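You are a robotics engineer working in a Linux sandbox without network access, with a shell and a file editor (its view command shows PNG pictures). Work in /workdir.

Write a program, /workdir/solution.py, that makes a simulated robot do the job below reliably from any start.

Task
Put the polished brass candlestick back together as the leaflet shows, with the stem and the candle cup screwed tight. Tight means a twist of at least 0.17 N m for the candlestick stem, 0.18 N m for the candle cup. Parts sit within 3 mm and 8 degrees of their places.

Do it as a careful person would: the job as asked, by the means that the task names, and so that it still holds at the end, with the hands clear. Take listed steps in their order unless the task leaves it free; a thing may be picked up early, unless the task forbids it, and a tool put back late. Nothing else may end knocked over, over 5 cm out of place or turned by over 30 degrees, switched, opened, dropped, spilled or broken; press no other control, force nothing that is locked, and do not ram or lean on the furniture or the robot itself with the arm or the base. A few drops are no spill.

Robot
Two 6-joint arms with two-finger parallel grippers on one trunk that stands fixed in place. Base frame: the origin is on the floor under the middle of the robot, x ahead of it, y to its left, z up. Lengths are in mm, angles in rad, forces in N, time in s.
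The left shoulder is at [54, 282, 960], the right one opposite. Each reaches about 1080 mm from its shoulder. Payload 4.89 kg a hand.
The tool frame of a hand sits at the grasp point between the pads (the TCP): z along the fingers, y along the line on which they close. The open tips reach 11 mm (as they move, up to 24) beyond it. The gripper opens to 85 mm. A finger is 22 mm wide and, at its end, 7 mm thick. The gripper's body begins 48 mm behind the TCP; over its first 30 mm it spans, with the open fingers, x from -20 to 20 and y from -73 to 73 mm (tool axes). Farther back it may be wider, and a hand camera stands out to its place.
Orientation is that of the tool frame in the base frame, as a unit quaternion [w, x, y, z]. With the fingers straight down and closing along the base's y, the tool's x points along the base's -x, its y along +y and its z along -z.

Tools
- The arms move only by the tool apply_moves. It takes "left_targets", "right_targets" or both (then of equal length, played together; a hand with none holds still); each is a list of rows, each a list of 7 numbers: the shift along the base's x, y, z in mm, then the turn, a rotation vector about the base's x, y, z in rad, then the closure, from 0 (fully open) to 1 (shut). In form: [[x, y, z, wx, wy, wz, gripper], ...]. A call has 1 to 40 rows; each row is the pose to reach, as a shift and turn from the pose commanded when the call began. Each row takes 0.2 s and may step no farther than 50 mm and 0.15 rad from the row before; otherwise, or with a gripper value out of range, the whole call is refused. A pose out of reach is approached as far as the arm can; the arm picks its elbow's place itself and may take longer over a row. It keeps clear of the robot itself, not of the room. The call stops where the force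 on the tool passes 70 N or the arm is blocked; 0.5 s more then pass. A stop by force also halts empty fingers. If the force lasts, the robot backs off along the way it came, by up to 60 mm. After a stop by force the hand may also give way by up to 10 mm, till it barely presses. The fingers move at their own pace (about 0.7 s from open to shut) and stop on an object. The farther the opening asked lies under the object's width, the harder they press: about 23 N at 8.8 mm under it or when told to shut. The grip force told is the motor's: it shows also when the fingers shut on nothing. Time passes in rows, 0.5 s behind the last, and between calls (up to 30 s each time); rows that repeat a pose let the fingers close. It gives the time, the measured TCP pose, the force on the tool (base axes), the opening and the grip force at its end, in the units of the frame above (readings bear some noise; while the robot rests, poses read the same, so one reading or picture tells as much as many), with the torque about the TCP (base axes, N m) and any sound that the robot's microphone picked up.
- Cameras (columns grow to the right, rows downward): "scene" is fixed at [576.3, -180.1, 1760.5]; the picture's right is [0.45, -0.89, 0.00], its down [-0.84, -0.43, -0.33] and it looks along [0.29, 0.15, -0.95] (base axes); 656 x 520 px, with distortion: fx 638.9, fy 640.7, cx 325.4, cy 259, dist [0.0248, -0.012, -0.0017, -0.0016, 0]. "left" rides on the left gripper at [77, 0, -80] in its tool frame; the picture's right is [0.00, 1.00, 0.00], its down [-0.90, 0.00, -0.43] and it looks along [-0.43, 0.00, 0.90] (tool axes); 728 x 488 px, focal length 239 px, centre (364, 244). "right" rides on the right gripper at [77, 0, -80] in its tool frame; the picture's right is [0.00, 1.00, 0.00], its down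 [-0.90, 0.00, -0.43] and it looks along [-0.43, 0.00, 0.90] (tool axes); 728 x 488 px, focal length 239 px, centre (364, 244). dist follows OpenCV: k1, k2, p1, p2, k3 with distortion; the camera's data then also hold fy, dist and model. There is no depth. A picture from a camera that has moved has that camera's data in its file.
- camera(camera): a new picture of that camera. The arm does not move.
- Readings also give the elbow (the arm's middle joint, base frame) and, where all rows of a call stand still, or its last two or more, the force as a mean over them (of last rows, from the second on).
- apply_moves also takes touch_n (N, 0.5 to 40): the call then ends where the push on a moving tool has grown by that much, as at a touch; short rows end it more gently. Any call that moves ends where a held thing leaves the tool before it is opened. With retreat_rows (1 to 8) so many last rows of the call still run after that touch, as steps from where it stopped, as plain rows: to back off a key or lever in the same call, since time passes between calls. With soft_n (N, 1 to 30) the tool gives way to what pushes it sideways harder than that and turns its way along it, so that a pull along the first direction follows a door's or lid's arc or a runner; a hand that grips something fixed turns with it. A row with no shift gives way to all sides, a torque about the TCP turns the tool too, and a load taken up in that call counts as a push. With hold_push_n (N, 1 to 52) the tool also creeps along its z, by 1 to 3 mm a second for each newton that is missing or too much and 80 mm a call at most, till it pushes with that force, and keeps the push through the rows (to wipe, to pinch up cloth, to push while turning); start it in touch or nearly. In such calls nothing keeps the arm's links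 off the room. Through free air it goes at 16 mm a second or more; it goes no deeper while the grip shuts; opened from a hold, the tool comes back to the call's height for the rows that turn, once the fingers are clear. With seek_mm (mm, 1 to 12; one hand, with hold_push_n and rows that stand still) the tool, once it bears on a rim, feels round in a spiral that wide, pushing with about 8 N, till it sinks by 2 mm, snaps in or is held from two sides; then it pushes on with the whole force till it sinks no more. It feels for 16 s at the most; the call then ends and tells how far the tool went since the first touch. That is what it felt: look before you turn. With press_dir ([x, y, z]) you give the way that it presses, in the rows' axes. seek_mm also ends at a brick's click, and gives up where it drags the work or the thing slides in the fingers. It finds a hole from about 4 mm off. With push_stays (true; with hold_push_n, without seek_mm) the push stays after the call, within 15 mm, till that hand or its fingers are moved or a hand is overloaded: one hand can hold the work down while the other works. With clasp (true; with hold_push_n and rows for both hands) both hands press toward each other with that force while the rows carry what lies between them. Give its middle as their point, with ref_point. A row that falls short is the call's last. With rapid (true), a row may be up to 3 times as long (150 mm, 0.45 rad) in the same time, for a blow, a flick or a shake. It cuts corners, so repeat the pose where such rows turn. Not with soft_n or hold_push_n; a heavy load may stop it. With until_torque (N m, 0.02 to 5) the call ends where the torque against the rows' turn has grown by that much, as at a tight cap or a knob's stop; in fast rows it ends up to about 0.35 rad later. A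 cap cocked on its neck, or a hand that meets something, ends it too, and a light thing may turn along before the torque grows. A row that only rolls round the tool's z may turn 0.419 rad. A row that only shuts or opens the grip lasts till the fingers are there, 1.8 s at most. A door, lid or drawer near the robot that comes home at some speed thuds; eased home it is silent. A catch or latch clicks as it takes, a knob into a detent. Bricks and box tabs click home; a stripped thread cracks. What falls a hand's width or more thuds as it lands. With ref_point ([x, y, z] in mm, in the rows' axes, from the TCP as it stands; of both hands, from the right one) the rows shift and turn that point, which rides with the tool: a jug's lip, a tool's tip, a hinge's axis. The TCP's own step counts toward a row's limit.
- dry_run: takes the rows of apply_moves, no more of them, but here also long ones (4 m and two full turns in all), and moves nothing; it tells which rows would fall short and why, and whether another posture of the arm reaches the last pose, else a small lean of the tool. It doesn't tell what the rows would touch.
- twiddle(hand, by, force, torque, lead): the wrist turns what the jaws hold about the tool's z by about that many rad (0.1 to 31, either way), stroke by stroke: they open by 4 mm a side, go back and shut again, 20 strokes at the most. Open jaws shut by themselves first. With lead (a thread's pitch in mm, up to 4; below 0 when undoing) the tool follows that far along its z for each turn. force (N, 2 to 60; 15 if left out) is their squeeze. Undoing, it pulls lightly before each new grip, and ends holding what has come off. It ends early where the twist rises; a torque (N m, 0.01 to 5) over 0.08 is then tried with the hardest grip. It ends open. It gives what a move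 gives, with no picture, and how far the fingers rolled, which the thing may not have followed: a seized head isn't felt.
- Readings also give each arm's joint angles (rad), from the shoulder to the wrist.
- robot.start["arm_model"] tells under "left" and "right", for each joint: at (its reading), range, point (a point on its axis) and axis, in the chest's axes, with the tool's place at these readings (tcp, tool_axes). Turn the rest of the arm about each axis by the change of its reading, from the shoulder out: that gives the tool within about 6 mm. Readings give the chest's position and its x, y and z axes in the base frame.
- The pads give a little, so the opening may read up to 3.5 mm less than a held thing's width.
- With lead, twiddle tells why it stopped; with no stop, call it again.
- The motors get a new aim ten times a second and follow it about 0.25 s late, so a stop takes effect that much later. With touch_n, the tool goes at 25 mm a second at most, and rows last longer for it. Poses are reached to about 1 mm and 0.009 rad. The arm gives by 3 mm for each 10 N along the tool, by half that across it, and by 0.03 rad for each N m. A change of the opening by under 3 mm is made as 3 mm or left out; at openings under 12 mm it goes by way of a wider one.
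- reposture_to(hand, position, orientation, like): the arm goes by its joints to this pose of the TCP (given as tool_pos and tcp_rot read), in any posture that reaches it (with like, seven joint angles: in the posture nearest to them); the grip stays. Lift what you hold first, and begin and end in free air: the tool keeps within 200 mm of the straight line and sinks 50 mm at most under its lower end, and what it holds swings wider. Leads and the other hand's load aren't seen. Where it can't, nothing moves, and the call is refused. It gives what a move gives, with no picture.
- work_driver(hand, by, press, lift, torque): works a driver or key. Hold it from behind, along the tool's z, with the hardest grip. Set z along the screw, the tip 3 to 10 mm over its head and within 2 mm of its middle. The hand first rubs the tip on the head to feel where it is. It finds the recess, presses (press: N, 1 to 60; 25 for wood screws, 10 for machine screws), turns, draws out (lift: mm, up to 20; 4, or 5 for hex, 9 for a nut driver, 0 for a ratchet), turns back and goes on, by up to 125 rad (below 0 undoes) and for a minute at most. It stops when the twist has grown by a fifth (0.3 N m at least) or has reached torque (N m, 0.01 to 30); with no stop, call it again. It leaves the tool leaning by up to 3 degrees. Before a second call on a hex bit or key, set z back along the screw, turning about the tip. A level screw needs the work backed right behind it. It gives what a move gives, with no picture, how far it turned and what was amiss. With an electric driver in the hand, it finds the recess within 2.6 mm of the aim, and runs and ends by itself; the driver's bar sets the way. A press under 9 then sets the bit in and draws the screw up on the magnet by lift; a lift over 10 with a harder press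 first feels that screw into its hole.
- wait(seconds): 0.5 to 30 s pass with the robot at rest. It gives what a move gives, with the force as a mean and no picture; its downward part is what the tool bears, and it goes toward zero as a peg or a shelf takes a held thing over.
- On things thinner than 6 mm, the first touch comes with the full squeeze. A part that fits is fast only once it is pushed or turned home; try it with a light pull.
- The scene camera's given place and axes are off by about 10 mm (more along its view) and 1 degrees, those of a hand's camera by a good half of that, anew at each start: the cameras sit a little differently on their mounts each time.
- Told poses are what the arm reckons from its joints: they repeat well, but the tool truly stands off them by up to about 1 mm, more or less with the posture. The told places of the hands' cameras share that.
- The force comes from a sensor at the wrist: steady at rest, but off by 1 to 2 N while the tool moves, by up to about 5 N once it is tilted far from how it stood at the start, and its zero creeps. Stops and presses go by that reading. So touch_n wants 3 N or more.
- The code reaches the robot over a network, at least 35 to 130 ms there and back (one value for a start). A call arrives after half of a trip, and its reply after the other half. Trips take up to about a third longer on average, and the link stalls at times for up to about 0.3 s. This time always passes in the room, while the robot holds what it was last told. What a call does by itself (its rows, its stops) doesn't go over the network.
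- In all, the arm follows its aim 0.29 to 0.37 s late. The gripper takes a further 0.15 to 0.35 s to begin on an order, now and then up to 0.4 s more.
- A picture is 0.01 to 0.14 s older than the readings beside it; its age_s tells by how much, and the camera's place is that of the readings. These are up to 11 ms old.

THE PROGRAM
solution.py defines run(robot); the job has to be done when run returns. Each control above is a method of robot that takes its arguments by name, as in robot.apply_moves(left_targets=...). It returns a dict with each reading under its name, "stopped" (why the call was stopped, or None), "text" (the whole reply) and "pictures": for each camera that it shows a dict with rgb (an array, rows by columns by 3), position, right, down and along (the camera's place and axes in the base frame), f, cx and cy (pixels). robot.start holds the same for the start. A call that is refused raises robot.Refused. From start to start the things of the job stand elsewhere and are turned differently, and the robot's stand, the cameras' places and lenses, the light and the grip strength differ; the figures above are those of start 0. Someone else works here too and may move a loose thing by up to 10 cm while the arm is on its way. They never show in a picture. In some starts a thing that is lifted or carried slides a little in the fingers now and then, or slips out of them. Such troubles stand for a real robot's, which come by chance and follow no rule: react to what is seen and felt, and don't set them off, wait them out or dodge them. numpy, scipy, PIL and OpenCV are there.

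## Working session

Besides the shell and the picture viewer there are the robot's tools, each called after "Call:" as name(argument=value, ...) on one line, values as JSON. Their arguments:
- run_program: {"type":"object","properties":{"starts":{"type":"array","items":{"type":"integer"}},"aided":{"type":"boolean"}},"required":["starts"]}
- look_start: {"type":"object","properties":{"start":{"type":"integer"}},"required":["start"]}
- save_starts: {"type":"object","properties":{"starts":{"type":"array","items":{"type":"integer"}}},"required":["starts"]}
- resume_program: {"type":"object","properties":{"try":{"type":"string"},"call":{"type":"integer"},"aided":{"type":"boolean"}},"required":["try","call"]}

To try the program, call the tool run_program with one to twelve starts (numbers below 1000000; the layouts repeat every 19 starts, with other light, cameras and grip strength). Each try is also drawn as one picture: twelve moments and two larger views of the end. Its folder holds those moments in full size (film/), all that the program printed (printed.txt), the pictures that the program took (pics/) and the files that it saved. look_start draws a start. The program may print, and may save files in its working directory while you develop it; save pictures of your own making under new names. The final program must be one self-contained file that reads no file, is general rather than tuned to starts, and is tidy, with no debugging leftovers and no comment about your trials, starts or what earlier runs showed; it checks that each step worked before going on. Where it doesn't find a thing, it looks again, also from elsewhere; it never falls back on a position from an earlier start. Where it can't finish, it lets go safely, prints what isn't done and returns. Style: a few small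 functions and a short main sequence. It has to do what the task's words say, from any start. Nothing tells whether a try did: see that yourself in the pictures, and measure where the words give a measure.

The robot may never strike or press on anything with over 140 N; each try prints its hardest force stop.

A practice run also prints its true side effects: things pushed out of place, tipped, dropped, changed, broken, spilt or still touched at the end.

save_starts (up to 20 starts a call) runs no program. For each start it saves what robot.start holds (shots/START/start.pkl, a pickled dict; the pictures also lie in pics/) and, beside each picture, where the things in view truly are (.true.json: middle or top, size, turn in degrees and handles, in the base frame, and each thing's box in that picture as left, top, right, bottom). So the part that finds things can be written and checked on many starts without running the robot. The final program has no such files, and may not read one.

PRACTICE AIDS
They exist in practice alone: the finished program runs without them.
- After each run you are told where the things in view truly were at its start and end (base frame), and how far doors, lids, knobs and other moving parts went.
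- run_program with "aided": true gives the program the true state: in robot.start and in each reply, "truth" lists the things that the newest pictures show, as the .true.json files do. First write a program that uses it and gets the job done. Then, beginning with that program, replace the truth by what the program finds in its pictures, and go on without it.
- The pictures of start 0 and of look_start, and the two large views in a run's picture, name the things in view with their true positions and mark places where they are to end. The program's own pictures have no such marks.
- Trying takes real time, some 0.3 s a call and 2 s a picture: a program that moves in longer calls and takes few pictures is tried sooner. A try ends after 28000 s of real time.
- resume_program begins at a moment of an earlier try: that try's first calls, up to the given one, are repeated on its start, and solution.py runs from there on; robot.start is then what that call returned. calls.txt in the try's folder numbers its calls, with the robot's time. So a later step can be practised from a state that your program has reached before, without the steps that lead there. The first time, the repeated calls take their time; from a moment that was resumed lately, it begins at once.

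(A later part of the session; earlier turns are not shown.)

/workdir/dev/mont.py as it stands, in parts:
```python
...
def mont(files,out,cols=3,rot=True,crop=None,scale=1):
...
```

```bash
cd /workdir; cat tab.py; python tab.py 2>&1 | head -220; cat dev/mont.py; cat dev/cal0.py | head -60
```

```text
import json,pickle,numpy as np
T={}
for i in range(19):
    d={}
    for c in ['left','right','scene']:
        for t in json.load(open(f'shots/{i}/pics/000_{c}.true.json'))['things']: d[t['name']]=t
    T[i]=d
names=sorted({n for d in T.values() for n in d})
for n in names:
    print(n)
    for i in T:
        t=T[i].get(n)
        if t: print('  ',i,{k:v for k,v in t.items() if k not in('name','box')})
for i in T:
    s=pickle.load(open(f'shots/{i}/start.pkl','rb'))
    p=s['pictures']
    print(i,s['left_tool_pos'],s['right_tool_pos'],s['left_tcp_rot'],s['chest position'],p['scene']['position'],p['scene']['f'],p['left']['f'],p['right']['f'],p['left']['rgb'].shape,p['scene']['rgb'].shape, 'dist' in p['left'])
altar candle
   0 {'centre': [945.0, 135.0, 790.0], 'size': [20.0, 20.0, 85.0], 'yaw': -87.0, 'tilt': 0, 'foot_top_z': [748.0, 833.0]}
   1 {'centre': [784.0, 240.0, 790.0], 'size': [20.0, 20.0, 85.0], 'yaw': -94.0, 'tilt': 0, 'foot_top_z': [748.0, 833.0]}
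   2 {'centre': [876.0, 280.0, 790.0], 'size': [20.0, 20.0, 85.0], 'yaw': -81.0, 'tilt': 0, 'foot_top_z': [748.0, 833.0]}
   3 {'centre': [874.0, 298.0, 790.0], 'size': [20.0, 20.0, 85.0], 'yaw': -98.0, 'tilt': 0, 'foot_top_z': [748.0, 833.0]}
   4 {'centre': [901.0, 105.0, 790.0], 'size': [20.0, 20.0, 85.0], 'yaw': -85.0, 'tilt': 0, 'foot_top_z': [748.0, 833.0]}
   5 {'centre': [777.0, 161.0, 790.0], 'size': [20.0, 20.0, 85.0], 'yaw': -97.0, 'tilt': 0, 'foot_top_z': [748.0, 833.0]}
   6 {'centre': [743.0, 165.0, 790.0], 'size': [20.0, 20.0, 85.0], 'yaw': -92.0, 'tilt': 0, 'foot_top_z': [748.0, 833.0]}
   7 {'centre': [869.0, 137.0, 790.0], 'size': [20.0, 20.0, 85.0], 'yaw': -96.0, 'tilt': 0, 'foot_top_z': [748.0, 833.0]}
   8 {'centre': [771.0, 179.0, 790.0], 'size': [20.0, 20.0, 85.0], 'yaw': -91.0, 'tilt': 0, 'foot_top_z': [748.0, 833.0]}
   9 {'centre': [865.0, 292.0, 790.0], 'size': [20.0, 20.0, 85.0], 'yaw': -91.0, 'tilt': 0, 'foot_top_z': [748.0, 833.0]}
   10 {'centre': [765.0, 184.0, 790.0], 'size': [20.0, 20.0, 85.0], 'yaw': -102.0, 'tilt': 0, 'foot_top_z': [748.0, 833.0]}
   11 {'centre': [797.0, 251.0, 790.0], 'size': [20.0, 20.0, 85.0], 'yaw': -85.0, 'tilt': 0, 'foot_top_z': [748.0, 833.0]}
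   12 {'centre': [808.0, 155.0, 790.0], 'size': [20.0, 20.0, 85.0], 'yaw': -95.0, 'tilt': 0, 'foot_top_z': [748.0, 833.0]}
   13 {'centre': [778.0, 206.0, 790.0], 'size': [20.0, 20.0, 85.0], 'yaw': -84.0, 'tilt': 0, 'foot_top_z': [748.0, 833.0]}
   14 {'centre': [808.0, 81.0, 790.0], 'size': [20.0, 20.0, 85.0], 'yaw': -99.0, 'tilt': 0, 'foot_top_z': [748.0, 833.0]}
   15 {'centre': [868.0, 96.0, 790.0], 'size': [20.0, 20.0, 85.0], 'yaw': -88.0, 'tilt': 0, 'foot_top_z': [748.0, 833.0]}
   16 {'centre': [833.0, 38.0, 790.0], 'size': [20.0, 20.0, 85.0], 'yaw': -80.0, 'tilt': 0, 'foot_top_z': [748.0, 833.0]}
   17 {'centre': [870.0, 225.0, 790.0], 'size': [20.0, 20.0, 85.0], 'yaw': -95.0, 'tilt': 0, 'foot_top_z': [748.0, 833.0]}
   18 {'centre': [858.0, 215.0, 790.0], 'size': [20.0, 20.0, 85.0], 'yaw': -99.0, 'tilt': 0, 'foot_top_z': [748.0, 833.0]}
butterfly screen
   0 {'centre': [898.0, -349.0, 804.0], 'size': [106.0, 4.0, 113.0], 'yaw': -88.0, 'tilt': 4, 'foot_top_z': [748.0, 861.0]}
   1 {'centre': [758.0, -291.0, 804.0], 'size': [106.0, 4.0, 113.0], 'yaw': -89.0, 'tilt': 4, 'foot_top_z': [748.0, 861.0]}
   2 {'centre': [826.0, -295.0, 804.0], 'size': [106.0, 4.0, 113.0], 'yaw': -87.0, 'tilt': 4, 'foot_top_z': [748.0, 861.0]}
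   3 {'centre': [850.0, -249.0, 804.0], 'size': [106.0, 4.0, 113.0], 'yaw': -79.0, 'tilt': 4, 'foot_top_z': [748.0, 861.0]}
   4 {'centre': [853.0, -445.0, 804.0], 'size': [106.0, 4.0, 113.0], 'yaw': -94.0, 'tilt': 4, 'foot_top_z': [748.0, 861.0]}
   5 {'centre': [728.0, -407.0, 804.0], 'size': [106.0, 4.0, 113.0], 'yaw': -85.0, 'tilt': 4, 'foot_top_z': [748.0, 861.0]}
   6 {'centre': [708.0, -415.0, 804.0], 'size': [106.0, 4.0, 113.0], 'yaw': -84.0, 'tilt': 4, 'foot_top_z': [748.0, 861.0]}
   7 {'centre': [832.0, -448.0, 804.0], 'size': [106.0, 4.0, 113.0], 'yaw': -84.0, 'tilt': 4, 'foot_top_z': [748.0, 861.0]}
   8 {'centre': [753.0, -280.0, 804.0], 'size': [106.0, 4.0, 113.0], 'yaw': -94.0, 'tilt': 4, 'foot_top_z': [748.0, 861.0]}
   9 {'centre': [857.0, -245.0, 804.0], 'size': [106.0, 4.0, 113.0], 'yaw': -90.0, 'tilt': 4, 'foot_top_z': [748.0, 861.0]}
   10 {'centre': [743.0, -344.0, 804.0], 'size': [106.0, 4.0, 113.0], 'yaw': -85.0, 'tilt': 4, 'foot_top_z': [748.0, 861.0]}
   11 {'centre': [748.0, -298.0, 804.0], 'size': [106.0, 4.0, 113.0], 'yaw': -95.0, 'tilt': 4, 'foot_top_z': [748.0, 861.0]}
   12 {'centre': [804.0, -357.0, 804.0], 'size': [106.0, 4.0, 113.0], 'yaw': -99.0, 'tilt': 4, 'foot_top_z': [748.0, 861.0]}
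   13 {'centre': [751.0, -335.0, 804.0], 'size': [106.0, 4.0, 113.0], 'yaw': -90.0, 'tilt': 4, 'foot_top_z': [748.0, 861.0]}
   14 {'centre': [805.0, -380.0, 804.0], 'size': [106.0, 4.0, 113.0], 'yaw': -77.0, 'tilt': 4, 'foot_top_z': [748.0, 861.0]}
   15 {'centre': [834.0, -472.0, 804.0], 'size': [106.0, 4.0, 113.0], 'yaw': -98.0, 'tilt': 4, 'foot_top_z': [748.0, 861.0]}
   16 {'centre': [780.0, -458.0, 804.0], 'size': [106.0, 4.0, 113.0], 'yaw': -90.0, 'tilt': 4, 'foot_top_z': [748.0, 861.0]}
   17 {'centre': [841.0, -310.0, 804.0], 'size': [106.0, 4.0, 113.0], 'yaw': -90.0, 'tilt': 4, 'foot_top_z': [748.0, 861.0]}
   18 {'centre': [840.0, -352.0, 804.0], 'size': [106.0, 4.0, 113.0], 'yaw': -86.0, 'tilt': 4, 'foot_top_z': [748.0, 861.0]}
candle cup
   0 {'centre': [815.0, -477.0, 765.0], 'size': [31.0, 31.0, 34.0], 'yaw': 30.0, 'tilt': 0, 'foot_top_z': [748.0, 782.0]}
   1 {'centre': [620.0, -406.0, 765.0], 'size': [31.0, 31.0, 34.0], 'yaw': 119.0, 'tilt': 0, 'foot_top_z': [748.0, 782.0]}
   2 {'centre': [770.0, -293.0, 765.0], 'size': [31.0, 31.0, 34.0], 'yaw': 125.0, 'tilt': 0, 'foot_top_z': [748.0, 782.0]}
   3 {'centre': [731.0, -374.0, 765.0], 'size': [31.0, 31.0, 34.0], 'yaw': 166.0, 'tilt': 0, 'foot_top_z': [748.0, 782.0]}
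   4 {'centre': [863.0, -538.0, 765.0], 'size': [31.0, 31.0, 34.0], 'yaw': 25.0, 'tilt': 0, 'foot_top_z': [748.0, 782.0]}
   5 {'centre': [634.0, -470.0, 765.0], 'size': [31.0, 31.0, 34.0], 'yaw': -174.0, 'tilt': 0, 'foot_top_z': [748.0, 782.0]}
   6 {'centre': [689.0, -529.0, 765.0], 'size': [31.0, 31.0, 34.0], 'yaw': 29.0, 'tilt': 0, 'foot_top_z': [748.0, 782.0]}
   7 {'centre': [719.0, -554.0, 765.0], 'size': [31.0, 31.0, 34.0], 'yaw': 166.0, 'tilt': 0, 'foot_top_z': [748.0, 782.0]}
   8 {'centre': [701.0, -271.0, 765.0], 'size': [31.0, 31.0, 34.0], 'yaw': -108.0, 'tilt': 0, 'foot_top_z': [748.0, 782.0]}
   9 {'centre': [722.0, -249.0, 765.0], 'size': [31.0, 31.0, 34.0], 'yaw': 142.0, 'tilt': 0, 'foot_top_z': [748.0, 782.0]}
   10 {'centre': [654.0, -328.0, 765.0], 'size': [31.0, 31.0, 34.0], 'yaw': -105.0, 'tilt': 0, 'foot_top_z': [748.0, 782.0]}
   11 {'centre': [706.0, -345.0, 765.0], 'size': [31.0, 31.0, 34.0], 'yaw': 17.0, 'tilt': 0, 'foot_top_z': [748.0, 782.0]}
   12 {'centre': [721.0, -326.0, 765.0], 'size': [31.0, 31.0, 34.0], 'yaw': -150.0, 'tilt': 0, 'foot_top_z': [748.0, 782.0]}
   13 {'centre': [703.0, -357.0, 765.0], 'size': [31.0, 31.0, 34.0], 'yaw': -84.0, 'tilt': 0, 'foot_top_z': [748.0, 782.0]}
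   14 {'centre': [726.0, -465.0, 765.0], 'size': [31.0, 31.0, 34.0], 'yaw': 90.0, 'tilt': 0, 'foot_top_z': [748.0, 782.0]}
   15 {'centre': [784.0, -412.0, 765.0], 'size': [31.0, 31.0, 34.0], 'yaw': -36.0, 'tilt': 0, 'foot_top_z': [748.0, 782.0]}
   16 {'centre': [728.0, -555.0, 765.0], 'size': [31.0, 31.0, 34.0], 'yaw': -179.0, 'tilt': 0, 'foot_top_z': [748.0, 782.0]}
   17 {'centre': [727.0, -304.0, 765.0], 'size': [31.0, 31.0, 34.0], 'yaw': -108.0, 'tilt': 0, 'foot_top_z': [748.0, 782.0]}
   18 {'centre': [803.0, -434.0, 765.0], 'size': [31.0, 31.0, 34.0], 'yaw': -175.0, 'tilt': 0, 'foot_top_z': [748.0, 782.0]}
candlestick foot
   0 {'centre': [803.0, -89.0, 771.0], 'size': [124.0, 124.0, 62.0], 'yaw': 121.0, 'tilt': 0, 'foot_top_z': [740.0, 802.0]}
   1 {'centre': [747.0, -4.0, 771.0], 'size': [124.0, 124.0, 62.0], 'yaw': 63.0, 'tilt': 0, 'foot_top_z': [740.0, 802.0]}
   2 {'centre': [857.0, 38.0, 771.0], 'size': [124.0, 124.0, 62.0], 'yaw': 124.0, 'tilt': 0, 'foot_top_z': [740.0, 802.0]}
   3 {'centre': [839.0, 88.0, 771.0], 'size': [124.0, 124.0, 62.0], 'yaw': 141.0, 'tilt': 0, 'foot_top_z': [740.0, 802.0]}
   4 {'centre': [809.0, -100.0, 771.0], 'size': [124.0, 124.0, 62.0], 'yaw': -55.0, 'tilt': 0, 'foot_top_z': [740.0, 802.0]}
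   5 {'centre': [730.0, -111.0, 771.0], 'size': [124.0, 124.0, 62.0], 'yaw': -14.0, 'tilt': 0, 'foot_top_z': [740.0, 802.0]}
   6 {'centre': [717.0, -35.0, 771.0], 'size': [124.0, 124.0, 62.0], 'yaw': 28.0, 'tilt': 0, 'foot_top_z': [740.0, 802.0]}
   7 {'centre': [874.0, -193.0, 771.0], 'size': [124.0, 124.0, 62.0], 'yaw': 117.0, 'tilt': 0, 'foot_top_z': [740.0, 802.0]}
   8 {'centre': [680.0, -22.0, 771.0], 'size': [124.0, 124.0, 62.0], 'yaw': 157.0, 'tilt': 0, 'foot_top_z': [740.0, 802.0]}
   9 {'centre': [848.0, 105.0, 771.0], 'size': [124.0, 124.0, 62.0], 'yaw': 14.0, 'tilt': 0, 'foot_top_z': [740.0, 802.0]}
   10 {'centre': [670.0, -32.0, 771.0], 'size': [124.0, 124.0, 62.0], 'yaw': 161.0, 'tilt': 0, 'foot_top_z': [740.0, 802.0]}
   11 {'centre': [775.0, 29.0, 771.0], 'size': [124.0, 124.0, 62.0], 'yaw': -154.0, 'tilt': 0, 'foot_top_z': [740.0, 802.0]}
   12 {'centre': [811.0, -67.0, 771.0], 'size': [124.0, 124.0, 62.0], 'yaw': 146.0, 'tilt': 0, 'foot_top_z': [740.0, 802.0]}
   13 {'centre': [744.0, -35.0, 771.0], 'size': [124.0, 124.0, 62.0], 'yaw': 120.0, 'tilt': 0, 'foot_top_z': [740.0, 802.0]}
   14 {'centre': [808.0, -106.0, 771.0], 'size': [124.0, 124.0, 62.0], 'yaw': 173.0, 'tilt': 0, 'foot_top_z': [740.0, 802.0]}
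   15 {'centre': [772.0, -119.0, 771.0], 'size': [124.0, 124.0, 62.0], 'yaw': -84.0, 'tilt': 0, 'foot_top_z': [740.0, 802.0]}
   16 {'centre': [765.0, -186.0, 771.0], 'size': [124.0, 124.0, 62.0], 'yaw': -6.0, 'tilt': 0, 'foot_top_z': [740.0, 802.0]}
   17 {'centre': [818.0, 35.0, 771.0], 'size': [124.0, 124.0, 62.0], 'yaw': 34.0, 'tilt': 0, 'foot_top_z': [740.0, 802.0]}
   18 {'centre': [816.0, -75.0, 771.0], 'size': [124.0, 124.0, 62.0], 'yaw': 82.0, 'tilt': 0, 'foot_top_z': [740.0, 802.0]}
candlestick stem
   0 {'centre': [940.0, 245.0, 799.0], 'size': [24.0, 24.0, 102.0], 'yaw': -87.0, 'tilt': 0, 'foot_top_z': [748.0, 850.0]}
   1 {'centre': [791.0, 350.0, 799.0], 'size': [24.0, 24.0, 102.0], 'yaw': -94.0, 'tilt': 0, 'foot_top_z': [748.0, 850.0]}
   2 {'centre': [859.0, 389.0, 799.0], 'size': [24.0, 24.0, 102.0], 'yaw': -81.0, 'tilt': 0, 'foot_top_z': [748.0, 850.0]}
   3 {'centre': [890.0, 406.0, 799.0], 'size': [24.0, 24.0, 102.0], 'yaw': -98.0, 'tilt': 0, 'foot_top_z': [748.0, 850.0]}
   4 {'centre': [891.0, 214.0, 799.0], 'size': [24.0, 24.0, 102.0], 'yaw': -85.0, 'tilt': 0, 'foot_top_z': [748.0, 850.0]}
   5 {'centre': [790.0, 270.0, 799.0], 'size': [24.0, 24.0, 102.0], 'yaw': -97.0, 'tilt': 0, 'foot_top_z': [748.0, 850.0]}
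   6 {'centre': [746.0, 275.0, 799.0], 'size': [24.0, 24.0, 102.0], 'yaw': -92.0, 'tilt': 0, 'foot_top_z': [748.0, 850.0]}
   7 {'centre': [880.0, 247.0, 799.0], 'size': [24.0, 24.0, 102.0], 'yaw': -96.0, 'tilt': 0, 'foot_top_z': [748.0, 850.0]}
   8 {'centre': [773.0, 289.0, 799.0], 'size': [24.0, 24.0, 102.0], 'yaw': -91.0, 'tilt': 0, 'foot_top_z': [748.0, 850.0]}
   9 {'centre': [866.0, 402.0, 799.0], 'size': [24.0, 24.0, 102.0], 'yaw': -91.0, 'tilt': 0, 'foot_top_z': [748.0, 850.0]}
   10 {'centre': [787.0, 292.0, 799.0], 'size': [24.0, 24.0, 102.0], 'yaw': -102.0, 'tilt': 0, 'foot_top_z': [748.0, 850.0]}
   11 {'centre': [788.0, 361.0, 799.0], 'size': [24.0, 24.0, 102.0], 'yaw': -85.0, 'tilt': 0, 'foot_top_z': [748.0, 850.0]}
   12 {'centre': [818.0, 264.0, 799.0], 'size': [24.0, 24.0, 102.0], 'yaw': -95.0, 'tilt': 0, 'foot_top_z': [748.0, 850.0]}
   13 {'centre': [767.0, 315.0, 799.0], 'size': [24.0, 24.0, 102.0], 'yaw': -84.0, 'tilt': 0, 'foot_top_z': [748.0, 850.0]}
   14 {'centre': [825.0, 190.0, 799.0], 'size': [24.0, 24.0, 102.0], 'yaw': -99.0, 'tilt': 0, 'foot_top_z': [748.0, 850.0]}
   15 {'centre': [865.0, 206.0, 799.0], 'size': [24.0, 24.0, 102.0], 'yaw': -88.0, 'tilt': 0, 'foot_top_z': [748.0, 850.0]}
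   16 {'centre': [815.0, 146.0, 799.0], 'size': [24.0, 24.0, 102.0], 'yaw': -80.0, 'tilt': 0, 'foot_top_z': [748.0, 850.0]}
   17 {'centre': [879.0, 334.0, 799.0], 'size': [24.0, 24.0, 102.0], 'yaw': -95.0, 'tilt': 0, 'foot_top_z': [748.0, 850.0]}
   18 {'centre': [875.0, 324.0, 799.0], 'size': [24.0, 24.0, 102.0], 'yaw': -99.0, 'tilt': 0, 'foot_top_z': [748.0, 850.0]}
drip pan
   0 {'centre': [731.0, 163.0, 751.0], 'size': [58.0, 57.0, 11.0], 'yaw': 161.0, 'tilt': 13, 'foot_top_z': [737.0, 765.0]}
   1 {'centre': [597.0, 382.0, 753.0], 'size': [58.0, 57.0, 11.0], 'yaw': 171.0, 'tilt': 0, 'foot_top_z': [748.0, 759.0]}
   2 {'centre': [762.0, 412.0, 753.0], 'size': [58.0, 57.0, 11.0], 'yaw': 56.0, 'tilt': 0, 'foot_top_z': [748.0, 759.0]}
   3 {'centre': [655.0, 262.0, 751.0], 'size': [58.0, 57.0, 11.0], 'yaw': -30.0, 'tilt': 13, 'foot_top_z': [737.0, 766.0]}
   4 {'centre': [723.0, 147.0, 753.0], 'size': [58.0, 57.0, 11.0], 'yaw': 163.0, 'tilt': 0, 'foot_top_z': [748.0, 759.0]}
   5 {'centre': [717.0, 268.0, 753.0], 'size': [58.0, 57.0, 11.0], 'yaw': -114.0, 'tilt': 0, 'foot_top_z': [748.0, 759.0]}
   6 {'centre': [552.0, 186.0, 753.0], 'size': [58.0, 57.0, 11.0], 'yaw': -24.0, 'tilt': 0, 'foot_top_z': [748.0, 759.0]}
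   7 {'centre': [788.0, 280.0, 753.0], 'size': [58.0, 57.0, 11.0], 'yaw': 134.0, 'tilt': 0, 'foot_top_z': [748.0, 759.0]}
   8 {'centre': [585.0, 195.0, 753.0], 'size': [58.0, 57.0, 11.0], 'yaw': 91.0, 'tilt': 0, 'foot_top_z': [748.0, 759.0]}
   9 {'centre': [664.0, 384.0, 753.0], 'size': [58.0, 57.0, 11.0], 'yaw': -136.0, 'tilt': 0, 'foot_top_z': [748.0, 759.0]}
   10 {'centre': [644.0, 138.0, 752.0], 'size': [58.0, 57.0, 11.0], 'yaw': 85.0, 'tilt': 16, 'foot_top_z': [738.0, 767.0]}
   11 {'centre': [676.0, 407.0, 753.0], 'size': [58.0, 57.0, 11.0], 'yaw': -25.0, 'tilt': 0, 'foot_top_z': [748.0, 759.0]}
   12 {'centre': [808.0, 353.0, 753.0], 'size': [58.0, 57.0, 11.0], 'yaw': 47.0, 'tilt': 0, 'foot_top_z': [748.0, 759.0]}
   13 {'centre': [613.0, 348.0, 753.0], 'size': [58.0, 57.0, 11.0], 'yaw': 105.0, 'tilt': 0, 'foot_top_z': [748.0, 759.0]}
   14 {'centre': [692.0, 261.0, 753.0], 'size': [58.0, 57.0, 11.0], 'yaw': -26.0, 'tilt': 0, 'foot_top_z': [748.0, 759.0]}
   15 {'centre': [713.0, 300.0, 753.0], 'size': [58.0, 57.0, 11.0], 'yaw': 96.0, 'tilt': 17, 'foot_top_z': [739.0, 767.0]}
   16 {'centre': [762.0, 103.0, 753.0], 'size': [58.0, 57.0, 11.0], 'yaw': -4.0, 'tilt': 0, 'foot_top_z': [748.0, 759.0]}
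   17 {'centre': [775.0, 321.0, 753.0], 'size': [58.0, 57.0, 11.0], 'yaw': -61.0, 'tilt': 0, 'foot_top_z': [748.0, 759.0]}
   18 {'centre': [768.0, 386.0, 753.0], 'size': [58.0, 57.0, 11.0], 'yaw': 168.0, 'tilt': 0, 'foot_top_z': [748.0, 759.0]}
first candlestick board
   0 {'centre': [882.0, 202.0, 750.0], 'size': [270.0, 285.0, 20.0], 'yaw': -87.0, 'tilt': 0, 'foot_top_z': [740.0, 760.0]}
< truncated lines 140-146 >
...0.0]}
   8 {'centre': [713.0, 250.0, 750.0], 'size': [270.0, 285.0, 20.0], 'yaw': -91.0, 'tilt': 0, 'foot_top_z': [740.0, 760.0]}
   9 {'centre': [805.0, 362.0, 750.0], 'size': [270.0, 285.0, 20.0], 'yaw': -91.0, 'tilt': 0, 'foot_top_z': [740.0, 760.0]}
   10 {'centre': [721.0, 265.0, 750.0], 'size': [270.0, 285.0, 20.0], 'yaw': -102.0, 'tilt': 0, 'foot_top_z': [740.0, 760.0]}
   11 {'centre': [732.0, 316.0, 750.0], 'size': [270.0, 285.0, 20.0], 'yaw': -85.0, 'tilt': 0, 'foot_top_z': [740.0, 760.0]}
   12 {'centre': [755.0, 230.0, 750.0], 'size': [270.0, 285.0, 20.0], 'yaw': -95.0, 'tilt': 0, 'foot_top_z': [740.0, 760.0]}
   13 {'centre': [711.0, 269.0, 750.0], 'size': [270.0, 285.0, 20.0], 'yaw': -84.0, 'tilt': 0, 'foot_top_z': [740.0, 760.0]}
   14 {'centre': [760.0, 159.0, 750.0], 'size': [270.0, 285.0, 20.0], 'yaw': -99.0, 'tilt': 0, 'foot_top_z': [740.0, 760.0]}
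   15 {'centre': [806.0, 164.0, 750.0], 'size': [270.0, 285.0, 20.0], 'yaw': -88.0, 'tilt': 0, 'foot_top_z': [740.0, 760.0]}
   16 {'centre': [762.0, 97.0, 750.0], 'size': [270.0, 285.0, 20.0], 'yaw': -80.0, 'tilt': 0, 'foot_top_z': [740.0, 760.0]}
   17 {'centre': [816.0, 299.0, 750.0], 'size': [270.0, 285.0, 20.0], 'yaw': -95.0, 'tilt': 0, 'foot_top_z': [740.0, 760.0]}
   18 {'centre': [810.0, 294.0, 750.0], 'size': [270.0, 285.0, 20.0], 'yaw': -99.0, 'tilt': 0, 'foot_top_z': [740.0, 760.0]}
lotus collar
   0 {'centre': [847.0, 82.0, 754.0], 'size': [46.0, 44.0, 12.0], 'yaw': -129.0, 'tilt': 0, 'foot_top_z': [748.0, 760.0]}
   1 {'centre': [719.0, 224.0, 754.0], 'size': [46.0, 44.0, 12.0], 'yaw': -44.0, 'tilt': 0, 'foot_top_z': [748.0, 760.0]}
   2 {'centre': [775.0, 309.0, 754.0], 'size': [46.0, 44.0, 12.0], 'yaw': -21.0, 'tilt': 0, 'foot_top_z': [748.0, 760.0]}
   3 {'centre': [784.0, 504.0, 754.0], 'size': [46.0, 44.0, 12.0], 'yaw': -140.0, 'tilt': 0, 'foot_top_z': [748.0, 760.0]}
   4 {'centre': [948.0, 46.0, 754.0], 'size': [46.0, 44.0, 12.0], 'yaw': 11.0, 'tilt': 0, 'foot_top_z': [748.0, 760.0]}
   5 {'centre': [848.0, 320.0, 754.0], 'size': [46.0, 44.0, 12.0], 'yaw': 27.0, 'tilt': 0, 'foot_top_z': [748.0, 760.0]}
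   6 {'centre': [761.0, 343.0, 754.0], 'size': [46.0, 44.0, 12.0], 'yaw': 98.0, 'tilt': 0, 'foot_top_z': [748.0, 760.0]}
   7 {'centre': [760.0, 106.0, 754.0], 'size': [46.0, 44.0, 12.0], 'yaw': 132.0, 'tilt': 0, 'foot_top_z': [748.0, 760.0]}
   8 {'centre': [829.0, 301.0, 754.0], 'size': [46.0, 44.0, 12.0], 'yaw': 28.0, 'tilt': 0, 'foot_top_z': [748.0, 760.0]}
   9 {'centre': [694.0, 477.0, 754.0], 'size': [46.0, 44.0, 12.0], 'yaw': 16.0, 'tilt': 0, 'foot_top_z': [748.0, 760.0]}
   10 {'centre': [629.0, 398.0, 754.0], 'size': [46.0, 44.0, 12.0], 'yaw': 91.0, 'tilt': 0, 'foot_top_z': [748.0, 760.0]}
   11 {'centre': [846.0, 339.0, 754.0], 'size': [46.0, 44.0, 12.0], 'yaw': -166.0, 'tilt': 0, 'foot_top_z': [748.0, 760.0]}
   12 {'centre': [692.0, 250.0, 754.0], 'size': [46.0, 44.0, 12.0], 'yaw': 151.0, 'tilt': 0, 'foot_top_z': [748.0, 760.0]}
   13 {'centre': [695.0, 342.0, 754.0], 'size': [46.0, 44.0, 12.0], 'yaw': -122.0, 'tilt': 0, 'foot_top_z': [748.0, 760.0]}
   14 {'centre': [879.0, 114.0, 754.0], 'size': [46.0, 44.0, 12.0], 'yaw': -115.0, 'tilt': 0, 'foot_top_z': [748.0, 760.0]}
   15 {'centre': [782.0, 41.0, 754.0], 'size': [46.0, 44.0, 12.0], 'yaw': 23.0, 'tilt': 0, 'foot_top_z': [748.0, 760.0]}
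   16 {'centre': [655.0, 94.0, 754.0], 'size': [46.0, 44.0, 12.0], 'yaw': -29.0, 'tilt': 0, 'foot_top_z': [748.0, 760.0]}
   17 {'centre': [669.0, 289.0, 753.0], 'size': [46.0, 44.0, 12.0], 'yaw': -141.0, 'tilt': 22, 'foot_top_z': [736.0, 771.0]}
   18 {'centre': [717.0, 188.0, 754.0], 'size': [46.0, 44.0, 12.0], 'yaw': 32.0, 'tilt': 0, 'foot_top_z': [748.0, 760.0]}
screen bracket
   0 {'centre': [835.0, -313.0, 760.0], 'size': [23.0, 63.0, 24.0], 'yaw': 86.0, 'tilt': 0, 'foot_top_z': [748.0, 772.0]}
   1 {'centre': [710.0, -306.0, 760.0], 'size': [23.0, 63.0, 24.0], 'yaw': -23.0, 'tilt': 0, 'foot_top_z': [748.0, 772.0]}
   2 {'centre': [777.0, -364.0, 760.0], 'size': [23.0, 63.0, 24.0], 'yaw': -58.0, 'tilt': 0, 'foot_top_z': [748.0, 772.0]}
   3 {'centre': [820.0, -341.0, 760.0], 'size': [23.0, 63.0, 24.0], 'yaw': 110.0, 'tilt': 0, 'foot_top_z': [748.0, 772.0]}
   4 {'centre': [763.0, -400.0, 760.0], 'size': [23.0, 63.0, 24.0], 'yaw': 177.0, 'tilt': 0, 'foot_top_z': [748.0, 772.0]}
   5 {'centre': [642.0, -408.0, 760.0], 'size': [23.0, 63.0, 24.0], 'yaw': 73.0, 'tilt': 0, 'foot_top_z': [748.0, 772.0]}
   6 {'centre': [656.0, -441.0, 760.0], 'size': [23.0, 63.0, 24.0], 'yaw': 30.0, 'tilt': 0, 'foot_top_z': [748.0, 772.0]}
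   7 {'centre': [770.0, -422.0, 760.0], 'size': [23.0, 63.0, 24.0], 'yaw': -2.0, 'tilt': 0, 'foot_top_z': [748.0, 772.0]}
   8 {'centre': [666.0, -397.0, 760.0], 'size': [23.0, 63.0, 24.0], 'yaw': -142.0, 'tilt': 0, 'foot_top_z': [748.0, 772.0]}
   9 {'centre': [730.0, -175.0, 760.0], 'size': [23.0, 63.0, 24.0], 'yaw': -90.0, 'tilt': 0, 'foot_top_z': [748.0, 772.0]}
   10 {'centre': [693.0, -430.0, 760.0], 'size': [23.0, 63.0, 24.0], 'yaw': -128.0, 'tilt': 0, 'foot_top_z': [748.0, 772.0]}
   11 {'centre': [637.0, -364.0, 760.0], 'size': [23.0, 63.0, 24.0], 'yaw': -155.0, 'tilt': 0, 'foot_top_z': [748.0, 772.0]}
   12 {'centre': [675.0, -386.0, 760.0], 'size': [23.0, 63.0, 24.0], 'yaw': -100.0, 'tilt': 0, 'foot_top_z': [748.0, 772.0]}
   13 {'centre': [638.0, -297.0, 760.0], 'size': [23.0, 63.0, 24.0], 'yaw': -77.0, 'tilt': 0, 'foot_top_z': [748.0, 772.0]}
   14 {'centre': [677.0, -358.0, 760.0], 'size': [23.0, 63.0, 24.0], 'yaw': 29.0, 'tilt': 0, 'foot_top_z': [748.0, 772.0]}
   15 {'centre': [745.0, -477.0, 760.0], 'size': [23.0, 63.0, 24.0], 'yaw': 126.0, 'tilt': 0, 'foot_top_z': [748.0, 772.0]}
   16 {'centre': [726.0, -413.0, 760.0], 'size': [23.0, 63.0, 24.0], 'yaw': -23.0, 'tilt': 0, 'foot_top_z': [748.0, 772.0]}
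   17 {'centre': [784.0, -251.0, 760.0], 'size': [23.0, 63.0, 24.0], 'yaw': -155.0, 'tilt': 0, 'foot_top_z': [748.0, 772.0]}
   18 {'centre': [732.0, -277.0, 760.0], 'size': [23.0, 63.0, 24.0], 'yaw': 155.0, 'tilt': 0, 'foot_top_z': [748.0, 772.0]}
second candlestick board
   0 {'centre': [842.0, -351.0, 753.0], 'size': [270.0, 285.0, 26.0], 'yaw': -88.0, 'tilt': 0, 'foot_top_z': [740.0, 766.0]}
   1 {'centre': [701.0, -292.0, 753.0], 'size': [270.0, 285.0, 26.0], 'yaw': -89.0, 'tilt': 0, 'foot_top_z': [740.0, 766.0]}
   2 {'centre': [769.0, -298.0, 753.0], 'size': [270.0, 285.0, 26.0], 'yaw': -87.0, 'tilt': 0, 'foot_top_z': [740.0, 766.0]}
   3 {'centre': [795.0, -260.0, 753.0], 'size': [270.0, 285.0, 26.0], 'yaw': -79.0, 'tilt': 0, 'foot_top_z': [740.0, 766.0]}
   4 {'centre': [796.0, -441.0, 753.0], 'size': [270.0, 285.0, 26.0], 'yaw': -94.0, 'tilt': 0, 'foot_top_z': [740.0, 766.0]}
   5 {'centre': [672.0, -411.0, 753.0], 'size': [270.0, 285.0, 26.0], 'yaw': -85.0, 'tilt': 0, 'foot_top_z': [740.0, 766.0]}
   6 {'centre': [652.0, -422.0, 753.0], 'size': [270.0, 285.0, 26.0], 'yaw': -84.0, 'tilt': 0, 'foot_top_z': [740.0, 766.0]}
   7 {'centre': [776.0, -454.0, 753.0], 'size': [270.0, 285.0, 26.0], 'yaw': -84.0, 'tilt': 0, 'foot_top_z': [740.0, 766.0]}
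   8 {'centre': [697.0, -276.0, 753.0], 'size': [270.0, 285.0, 26.0], 'yaw': -94.0, 'tilt': 0, 'foot_top_z': [740.0, 766.0]}
   9 {'centre': [800.0, -245.0, 753.0], 'size': [270.0, 285.0, 26.0], 'yaw': -90.0, 'tilt': 0, 'foot_top_z': [740.0, 766.0]}
   10 {'centre': [687.0, -350.0, 753.0], 'size': [270.0, 285.0, 26.0], 'yaw': -85.0, 'tilt': 0, 'foot_top_z': [740.0, 766.0]}
   11 {'centre': [692.0, -292.0, 753.0], 'size': [270.0, 285.0, 26.0], 'yaw': -95.0, 'tilt': 0, 'foot_top_z': [740.0, 766.0]}
   12 {'centre': [748.0, -348.0, 753.0], 'size': [270.0, 285.0, 26.0], 'yaw': -99.0, 'tilt': 0, 'foot_top_z': [740.0, 766.0]}
   13 {'centre': [694.0, -335.0, 753.0], 'size': [270.0, 285.0, 26.0], 'yaw': -90.0, 'tilt': 0, 'foot_top_z': [740.0, 766.0]}
   14 {'centre': [750.0, -393.0, 753.0], 'size': [270.0, 285.0, 26.0], 'yaw': -77.0, 'tilt': 0, 'foot_top_z': [740.0, 766.0]}
   15 {'centre': [777.0, -465.0, 753.0], 'size': [270.0, 285.0, 26.0], 'yaw': -98.0, 'tilt': 0, 'foot_top_z': [740.0, 766.0]}
   16 {'centre': [723.0, -458.0, 753.0], 'size': [270.0, 285.0, 26.0], 'yaw': -90.0, 'tilt': 0, 'foot_top_z': [740.0, 766.0]}
   17 {'centre': [785.0, -310.0, 753.0], 'size': [270.0, 285.0, 26.0], 'yaw': -90.0, 'tilt': 0, 'foot_top_z': [740.0, 766.0]}
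   18 {'centre': [784.0, -357.0, 753.0], 'size': [270.0, 285.0, 26.0], 'yaw': -86.0, 'tilt': 0, 'foot_top_z': [740.0, 766.0]}
0 [639.4, 260.1, 1048.2] [543.0, -274.6, 987.5] [0.0, 0.0, 1.0, 0.0] [-0.1, -0.1, 959.9] [ 576.3 -180.1 1760.5] 638.9 238.7 238.7 (488, 728, 3) (520, 656, 3) False
1 [615.0, 370.9, 1027.0] [644.3, -155.2, 1007.7] [0.0, 0.0, 1.0, 0.0] [-0.1, 0.1, 959.9] [ 448.4  225.7 1752.6] 578.5 238.7 238.7 (488, 728, 3) (520, 656, 3) False
2 [670.7, 344.0, 1004.3] [526.0, -193.4, 1061.1] [0.0, 0.0, 1.0, 0.0] [0.1, 0.1, 959.9] [ 571.1  -83.4 1781.6] 535.6 238.7 238.7 (488, 728, 3) (520, 656, 3) False
3 [534.8, 339.4, 1044.5] [539.7, -151.4, 1082.9] [0.0, 0.0, 1.0, 0.0] [0.0, -0.1, 960.1] [ 532.4  210.8 1817.2] 609.3 238.7 238.7 (488, 728, 3) (520, 656, 3) False
4 [682.7, 309.6, 1024.7] [620.5, -286.1, 1073.2] [0.0, 0.0, 1.0, 0.001] [-0.0, 0.1, 960.1] [ 420.5  290.4 1646.6] 583.9 238.7 238.7 (488, 728, 3) (520, 656, 3) False
5 [541.5, 144.1, 1047.6] [596.4, -315.3, 1031.3] [0.0, 0.0, 1.0, 0.0] [0.2, 0.0, 960.2] [ 457.5   11.1 1827.8] 565.2 238.7 238.7 (488, 728, 3) (520, 656, 3) False
6 [566.3, 264.4, 1057.7] [633.6, -284.4, 999.6] [0.001, 0.0, 1.0, -0.002] [0.1, -0.1, 960.1] [ 504.7  802.5 1179.9] 638.9 238.7 238.7 (488, 728, 3) (520, 656, 3) False
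7 [531.3, 177.5, 1064.0] [546.7, -332.1, 1011.0] [0.0, 0.0, 1.0, 0.0] [-0.1, 0.0, 960.1] [ 439.7 -331.2 2131.6] 690.4 238.7 238.7 (488, 728, 3) (520, 656, 3) False
8 [505.3, 241.8, 1056.0] [518.6, -212.7, 1047.4] [0.001, 0.0, 1.0, -0.001] [-0.1, 0.1, 960.1] [ 456.3 -319.3 1744.7] 517.0 238.7 238.7 (488, 728, 3) (520, 656, 3) False
9 [609.4, 392.3, 1040.0] [537.3, -160.8, 1051.8] [0.001, 0.0, 1.0, 0.0] [-0.0, 0.1, 959.9] [ 597.6 -113.7 1757.4] 565.6 238.7 238.7 (488, 728, 3) (520, 656, 3) False
10 [631.5, 312.1, 1024.1] [627.7, -224.6, 1011.4] [0.0, 0.001, 1.0, 0.0] [0.1, -0.0, 959.9] [ 403.6 -404.5 2140. ] 606.0 238.7 238.7 (488, 728, 3) (520, 656, 3) False
11 [566.0, 279.3, 986.8] [577.8, -138.4, 1019.9] [0.0, 0.0, 1.0, 0.0] [0.0, -0.1, 960.0] [ 430.9  -43.3 1817.5] 590.1 238.7 238.7 (488, 728, 3) (520, 656, 3) False
12 [635.3, 306.9, 1005.5] [490.3, -271.6, 1083.3] [0.0, 0.0, 1.0, 0.0] [0.2, -0.0, 959.9] [ 419.1   -7.7 1805.9] 630.2 238.7 238.7 (488, 728, 3) (520, 656, 3) False
13 [514.8, 304.7, 1014.6] [674.7, -329.5, 1032.8] [0.0, 0.0, 1.0, 0.0] [0.2, -0.0, 960.1] [ 389.4   61.5 1739. ] 545.1 238.7 238.7 (488, 728, 3) (520, 656, 3) False
14 [654.5, 240.2, 1034.4] [592.7, -337.1, 999.9] [0.0, 0.001, 1.0, 0.0] [0.0, 0.0, 959.9] [ 531.3 -127.6 1769.5] 498.6 238.7 238.7 (488, 728, 3) (520, 656, 3) False
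15 [629.4, 151.4, 1059.6] [581.0, -356.6, 1042.4] [0.0, -0.001, 1.0, -0.001] [-0.1, 0.2, 959.9] [ 571.9 -266.2 1787.8] 437.9 238.7 238.7 (488, 728, 3) (520, 656, 3) False
16 [600.9, 158.3, 1033.0] [590.0, -320.4, 1050.1] [0.0, 0.0, 1.0, 0.0] [0.1, 0.0, 960.1] [ 537.5  -72.8 1752.4] 627.3 238.7 238.7 (488, 728, 3) (520, 656, 3) False
17 [710.7, 338.0, 983.3] [543.1, -138.6, 1010.6] [0.0, 0.0, 1.0, 0.0] [0.0, -0.0, 960.0] [ 546.5 -104.8 1716.8] 498.1 238.7 238.7 (488, 728, 3) (520, 656, 3) False
18 [622.9, 306.0, 1060.5] [558.3, -230.5, 1081.3] [0.0, 0.0, 1.0, 0.0] [0.1, -0.1, 960.0] [ 665.7 -716.  1492.1] 477.4 238.7 238.7 (488, 728, 3) (520, 656, 3) False
import sys
from PIL import Image, ImageDraw
def mont(files,out,cols=3,rot=True,crop=None,scale=1):
    ims=[]
    for f in files:
        im=Image.open(f).convert('RGB')
        if crop: im=im.crop(crop)
        if rot and 'scene' not in f: im=im.rotate(180)
        if scale!=1: im=im.resize((int(im.width*scale),int(im.height*scale)),Image.LANCZOS)
        ImageDraw.Draw(im).text((3,3),'/'.join(f.split('/')[-3:]),fill=(255,255,0))
        ims.append(im)
    w=max(i.width for i in ims);h=max(i.height for i in ims)
    W=Image.new('RGB',(w*cols,h*((len(ims)+cols-1)//cols)))
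    for k,i in enumerate(ims): W.paste(i,(w*(k%cols),h*(k//cols)))
    W.save(out)
import numpy as np, cv2, pickle, itertools
from scipy.spatial.transform import Rotation as Rot
from scipy.optimize import least_squares
def told(p):
    M=np.array([p['right'],p['down'],p['along']]).T
    u,_,vt=np.linalg.svd(M); return np.array(p['position']),u@vt
def corr(p,d):
    c,M=told(p); return c+M@d[:3], M@Rot.from_rotvec(d[3:]).as_matrix()
def feats(p):
    g=cv2.cvtColor(p['rgb'],cv2.COLOR_RGB2GRAY)
    m=cv2.erode((cv2.GaussianBlur(g,(0,0),2)>55).astype(np.uint8),np.ones((9,9)))
    k,d=cv2.SIFT_create(contrastThreshold=0.015,enable_precise_upscale=True).detectAndCompute(g,m)
    uv=np.array([x.pt for x in k])
    return uv,d
def rays(p,uv,off=0.0): return np.c_[(uv[:,0]+off-p['cx'])/p['f'],(uv[:,1]+off-p['cy'])/p['f'],np.ones(len(uv))]
def epi(pa,pb,a,b,d):
    ca,Ma=corr(pa,d); cb,Mb=corr(pb,d); t=cb-ca
    A=a@Ma.T;B=b@Mb.T
    na=np.cross(t,B)@Ma; nb=np.cross(t,A)@Mb
    return pa['f']*np.einsum('ij,ij->i',np.cross(t,B),A)/np.sqrt((na[:,:2]**2).sum(1)+(nb[:,:2]**2).sum(1))
def calib(pics,off=0.5,verbose=True,F=None):
    F=F or [feats(p) for p in pics]; P=[]
    for i,j in itertools.combinations(range(len(pics)),2):
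        ms=cv2.BFMatcher().knnMatch(F[i][1],F[j][1],k=2)
        ms=[m for m,n in ms if m.distance<0.75*n.distance]
        if len(ms)<8: continue
        a=rays(pics[i],F[i][0][[m.queryIdx for m in ms]],off); b=rays(pics[j],F[j][0][[m.trainIdx for m in ms]],off)
        ok=(np.abs(epi(pics[i],pics[j],a,b,np.zeros(6)))<10)
        if ok.sum()>5: P.append((i,j,a[ok],b[ok]))
    sc=np.array([1,1,1,.002,.002,.002])
    def res(x): return np.concatenate([epi(pics[i],pics[j],a,b,x*sc) for i,j,a,b in P]+[x/10])
    x=np.zeros(6)
    for fs in (2,0.5): r=least_squares(res,x,loss='cauchy',f_scale=fs); x=r.x
    if verbose: print('n',len(r.fun),'pairs',len(P),'med',np.median(abs(r.fun)).round(3),'t',x[:3].round(2),'deg',np.degrees(x[3:]*.002).round(2))
    return x*sc
if __name__=='__main__':
    L=pickle.load(open('../runs/004_start12/log.pkl','rb'))
    D={}
    for h in ('left','right'):
        pics=[l['pic'] for l in L if l['cam']==h and l['tag']=='cal']
        for off in (0,0.5): calib(pics,off)
        calib(pics[:4]); calib(pics[4:]); calib(pics[::2])
        pics=[l['pic'] for l in L if l['cam']==h]
        calib(pics,0)
        D[h]=calib(pics)
        l=[l for l in L if l['cam']==h]
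        o=[]
        for x in l:
            q=x['state'][h+'_tcp_rot'];Rt=Rot.from_quat([q[1],q[2],q[3],q[0]]);c,M=told(x['pic'])
            o.append([*Rt.inv().apply(c-x['state'][h+'_tool_pos']),*(Rt.inv().as_matrix()@M)[:,2]])
        print(np.mean(o,0).round(4),np.std(o,0).round(4))
    pickle.dump(D,open('cal12.pkl','wb'))
```

View /workdir/start0/pics/000_scene.png

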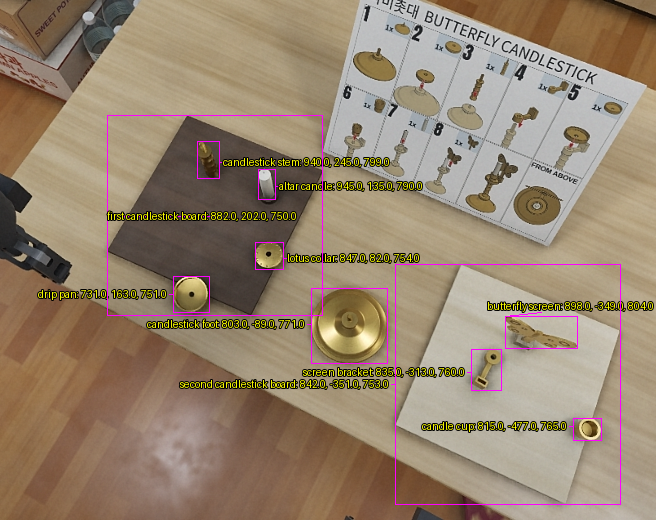

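View /workdir/shots/13/pics/000_left.png

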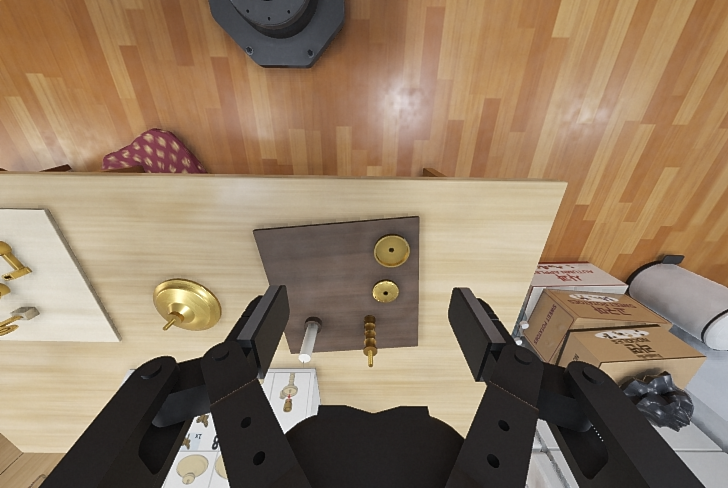

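```bash
cd /workdir; ls runs/009_start13 runs/009_start13/pics runs/004_start12/pics runs/005_start13/pics runs/006_start13/pics runs/008_start13/pics; python - <<'E'
import pickle
for r in ['004_start12','005_start13','006_start13','008_start13','009_start13']:
    L=pickle.load(open(f'runs/{r}/log.pkl','rb'))
    print(r,[(i,l['tag'],l['cam'][0]) for i,l in enumerate(L)])
E
```

```text
runs/004_start12/pics:
000_left.json
000_left.png
000_right.json
000_right.png
000_scene.json
000_scene.png
002_right.json
002_right.png
004_right.json
004_right.png
007_right.json
007_right.png
009_right.json
009_right.png
012_right.json
012_right.png
014_right.json
014_right.png
017_right.json
017_right.png
019_right.json
019_right.png
023_right.json
023_right.png
025_right.json
025_right.png
027_right.json
027_right.png
030_right.json
030_right.png
033_right.json
033_right.png
036_right.json
036_right.png
039_right.json
039_right.png
042_right.json
042_right.png
044_right.json
044_right.png
048_right.json
048_right.png
050_right.json
050_right.png
052_right.json
052_right.png
055_right.json
055_right.png
057_right.json
057_right.png
061_right.json
061_right.png
063_right.json
063_right.png
065_right.json
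065_right.png
068_right.json
068_right.png
073_left.json
073_left.png
075_left.json
075_left.png
078_left.json
078_left.png
080_left.json
080_left.png
083_left.json
083_left.png
085_left.json
085_left.png
088_left.json
088_left.png
090_left.json
090_left.png
094_left.json
094_left.png
096_left.json
096_left.png
098_left.json
098_left.png
101_left.json
101_left.png
103_left.json
103_left.png
107_left.json
107_left.png
109_left.json
109_left.png
111_left.json
111_left.png
114_left.json
114_left.png
116_left.json
116_left.png
120_left.json
120_left.png
122_left.json
122_left.png
124_left.json
124_left.png
126_left.json
126_left.png
130_left.json
130_left.png
132_left.json
132_left.png
135_left.json
135_left.png
137_left.json
137_left.png

runs/005_start13/pics:
000_left.json
000_left.png
000_right.json
000_right.png
000_scene.json
000_scene.png
004_right.json
004_right.png
006_left.json
006_left.png
014_left.json
014_left.png
017_right.json
017_right.png
018_left.json
018_left.png
021_right.json
021_right.png
024_left.json
024_left.png
027_left.json
027_left.png
034_left.json
034_left.png
038_right.json
038_right.png
039_left.json
039_left.png
041_right.json
041_right.png
044_right.json
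044_right.png
047_right.json
047_right.png
050_right.json
050_right.png

runs/006_start13/pics:
051_right.json
051_right.png
056_right.json
056_right.png
059_right.json
059_right.png
062_right.json
062_right.png

runs/008_start13/pics:
065_right.json
065_right.png
067_left.json
067_left.png
071_right.json
071_right.png
078_right.json
078_right.png
083_right.json
083_right.png
084_left.json
084_left.png
086_left.json
086_left.png
089_right.json
089_right.png
094_left.json
094_left.png
101_left.json
101_left.png
105_left.json
105_left.png
106_right.json
106_right.png
109_right.json
109_right.png
112_left.json
112_left.png
116_right.json
116_right.png
123_right.json
123_right.png
127_right.json
127_right.png
128_left.json
128_left.png
131_left.json
131_left.png
135_right.json
135_right.png

runs/009_start13:
calls.txt
film
film.png
log.pkl
pics
printed.txt
solution.py

runs/009_start13/pics:
136_right.json
136_right.png
140_right.json
140_right.png
143_left.json
143_left.png
149_left.json
149_left.png
154_left.json
154_left.png
155_right.json
155_right.png
157_right.json
157_right.png
162_left.json
162_left.png
166_right.json
166_right.png
172_right.json
172_right.png
176_right.json
176_right.png
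177_left.json
177_left.png
179_left.json
179_left.png
182_right.json
182_right.png
183_left.json
183_left.png
004_start12 [(0, 'cal', 'r'), (1, 'cal', 'r'), (2, 'cal', 'r'), (3, 'cal', 'r'), (4, 'cal', 'r'), (5, 'cal', 'r'), (6, 'cal', 'r'), (7, 'cal', 'r'), (8, 'candlestick foot', 'r'), (9, 'candlestick foot', 'r'), (10, 'candlestick foot', 'r'), (11, 'candlestick foot', 'r'), (12, 'candlestick foot', 'r'), (13, 'screen bracket', 'r'), (14, 'screen bracket', 'r'), (15, 'screen bracket', 'r'), (16, 'screen bracket', 'r'), (17, 'candle cup', 'r'), (18, 'candle cup', 'r'), (19, 'candle cup', 'r'), (20, 'candle cup', 'r'), (21, 'candle cup', 'r'), (22, 'butterfly screen', 'r'), (23, 'butterfly screen', 'r'), (24, 'butterfly screen', 'r'), (25, 'butterfly screen', 'r'), (26, 'cal', 'l'), (27, 'cal', 'l'), (28, 'cal', 'l'), (29, 'cal', 'l'), (30, 'cal', 'l'), (31, 'cal', 'l'), (32, 'cal', 'l'), (33, 'cal', 'l'), (34, 'lotus collar', 'l'), (35, 'lotus collar', 'l'), (36, 'lotus collar', 'l'), (37, 'lotus collar', 'l'), (38, 'lotus collar', 'l'), (39, 'drip pan', 'l'), (40, 'drip pan', 'l'), (41, 'drip pan', 'l'), (42, 'drip pan', 'l'), (43, 'drip pan', 'l'), (44, 'candlestick stem', 'l'), (45, 'candlestick stem', 'l'), (46, 'candlestick stem', 'l'), (47, 'candlestick stem', 'l'), (48, 'altar candle', 'l'), (49, 'altar candle', 'l'), (50, 'altar candle', 'l'), (51, 'altar candle', 'l')]
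005_start13 [(0, 'foot', 'r'), (1, 'collar', 'l'), (2, 'held collar', 'l'), (3, 'over', 'r'), (4, 'over', 'l'), (5, 'on', 'r'), (6, 'collar on', 'l'), (7, 'stem', 'l'), (8, 'held stem', 'l'), (9, 'over', 'r'), (10, 'over', 'l'), (11, 'on', 'r'), (12, 'tw', 'r'), (13, 'tw', 'r'), (14, 'tw', 'r')]
006_start13 [(0, 'tw', 'r'), (1, 'tw', 'r'), (2, 'tw', 'r')]
008_start13 [(0, 'stem on', 'l'), (1, 'bracket', 'r'), (2, 'held bracket', 'r'), (3, 'over', 'r'), (4, 'over', 'l'), (5, 'on', 'l'), (6, 'bracket on', 'r'), (7, 'pan', 'l'), (8, 'held pan', 'l'), (9, 'over', 'l'), (10, 'over', 'r'), (11, 'on', 'r'), (12, 'pan on', 'l'), (13, 'cup', 'r'), (14, 'held cup', 'r'), (15, 'over', 'r'), (16, 'over', 'l'), (17, 'on', 'l'), (18, 'tw', 'r')]
009_start13 [(0, 'cup on', 'r'), (1, 'altar', 'l'), (2, 'held altar', 'l'), (3, 'over', 'l'), (4, 'over', 'r'), (5, 'on', 'r'), (6, 'candle on', 'l'), (7, 'screen', 'r'), (8, 'held screen', 'r'), (9, 'over', 'r'), (10, 'over', 'l'), (11, 'on', 'l'), (12, 'done', 'r'), (13, 'done', 'l')]
```

```bash
cd /workdir; mkdir -p tmp; python - <<'E'
import sys; sys.path.insert(0,'dev')
from mont import mont
mont(['runs/005_start13/pics/'+f for f in ['006_left.png','014_left.png','017_right.png','018_left.png','027_left.png','034_left.png','038_right.png','039_left.png']]+['runs/008_start13/pics/'+f for f in ['071_right.png','083_right.png','084_left.png','105_left.png']],'tmp/m1.png',cols=3,crop=(124,120,604,440))
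mont(['runs/008_start13/pics/'+f for f in ['106_right.png','116_right.png','127_right.png','128_left.png']]+['runs/009_start13/pics/'+f for f in ['143_left.png','154_left.png','155_right.png','166_right.png','176_right.png','177_left.png','182_right.png','183_left.png']],'tmp/m2.png',cols=3,crop=(124,120,604,440))
E
```

```text
(no output)
```

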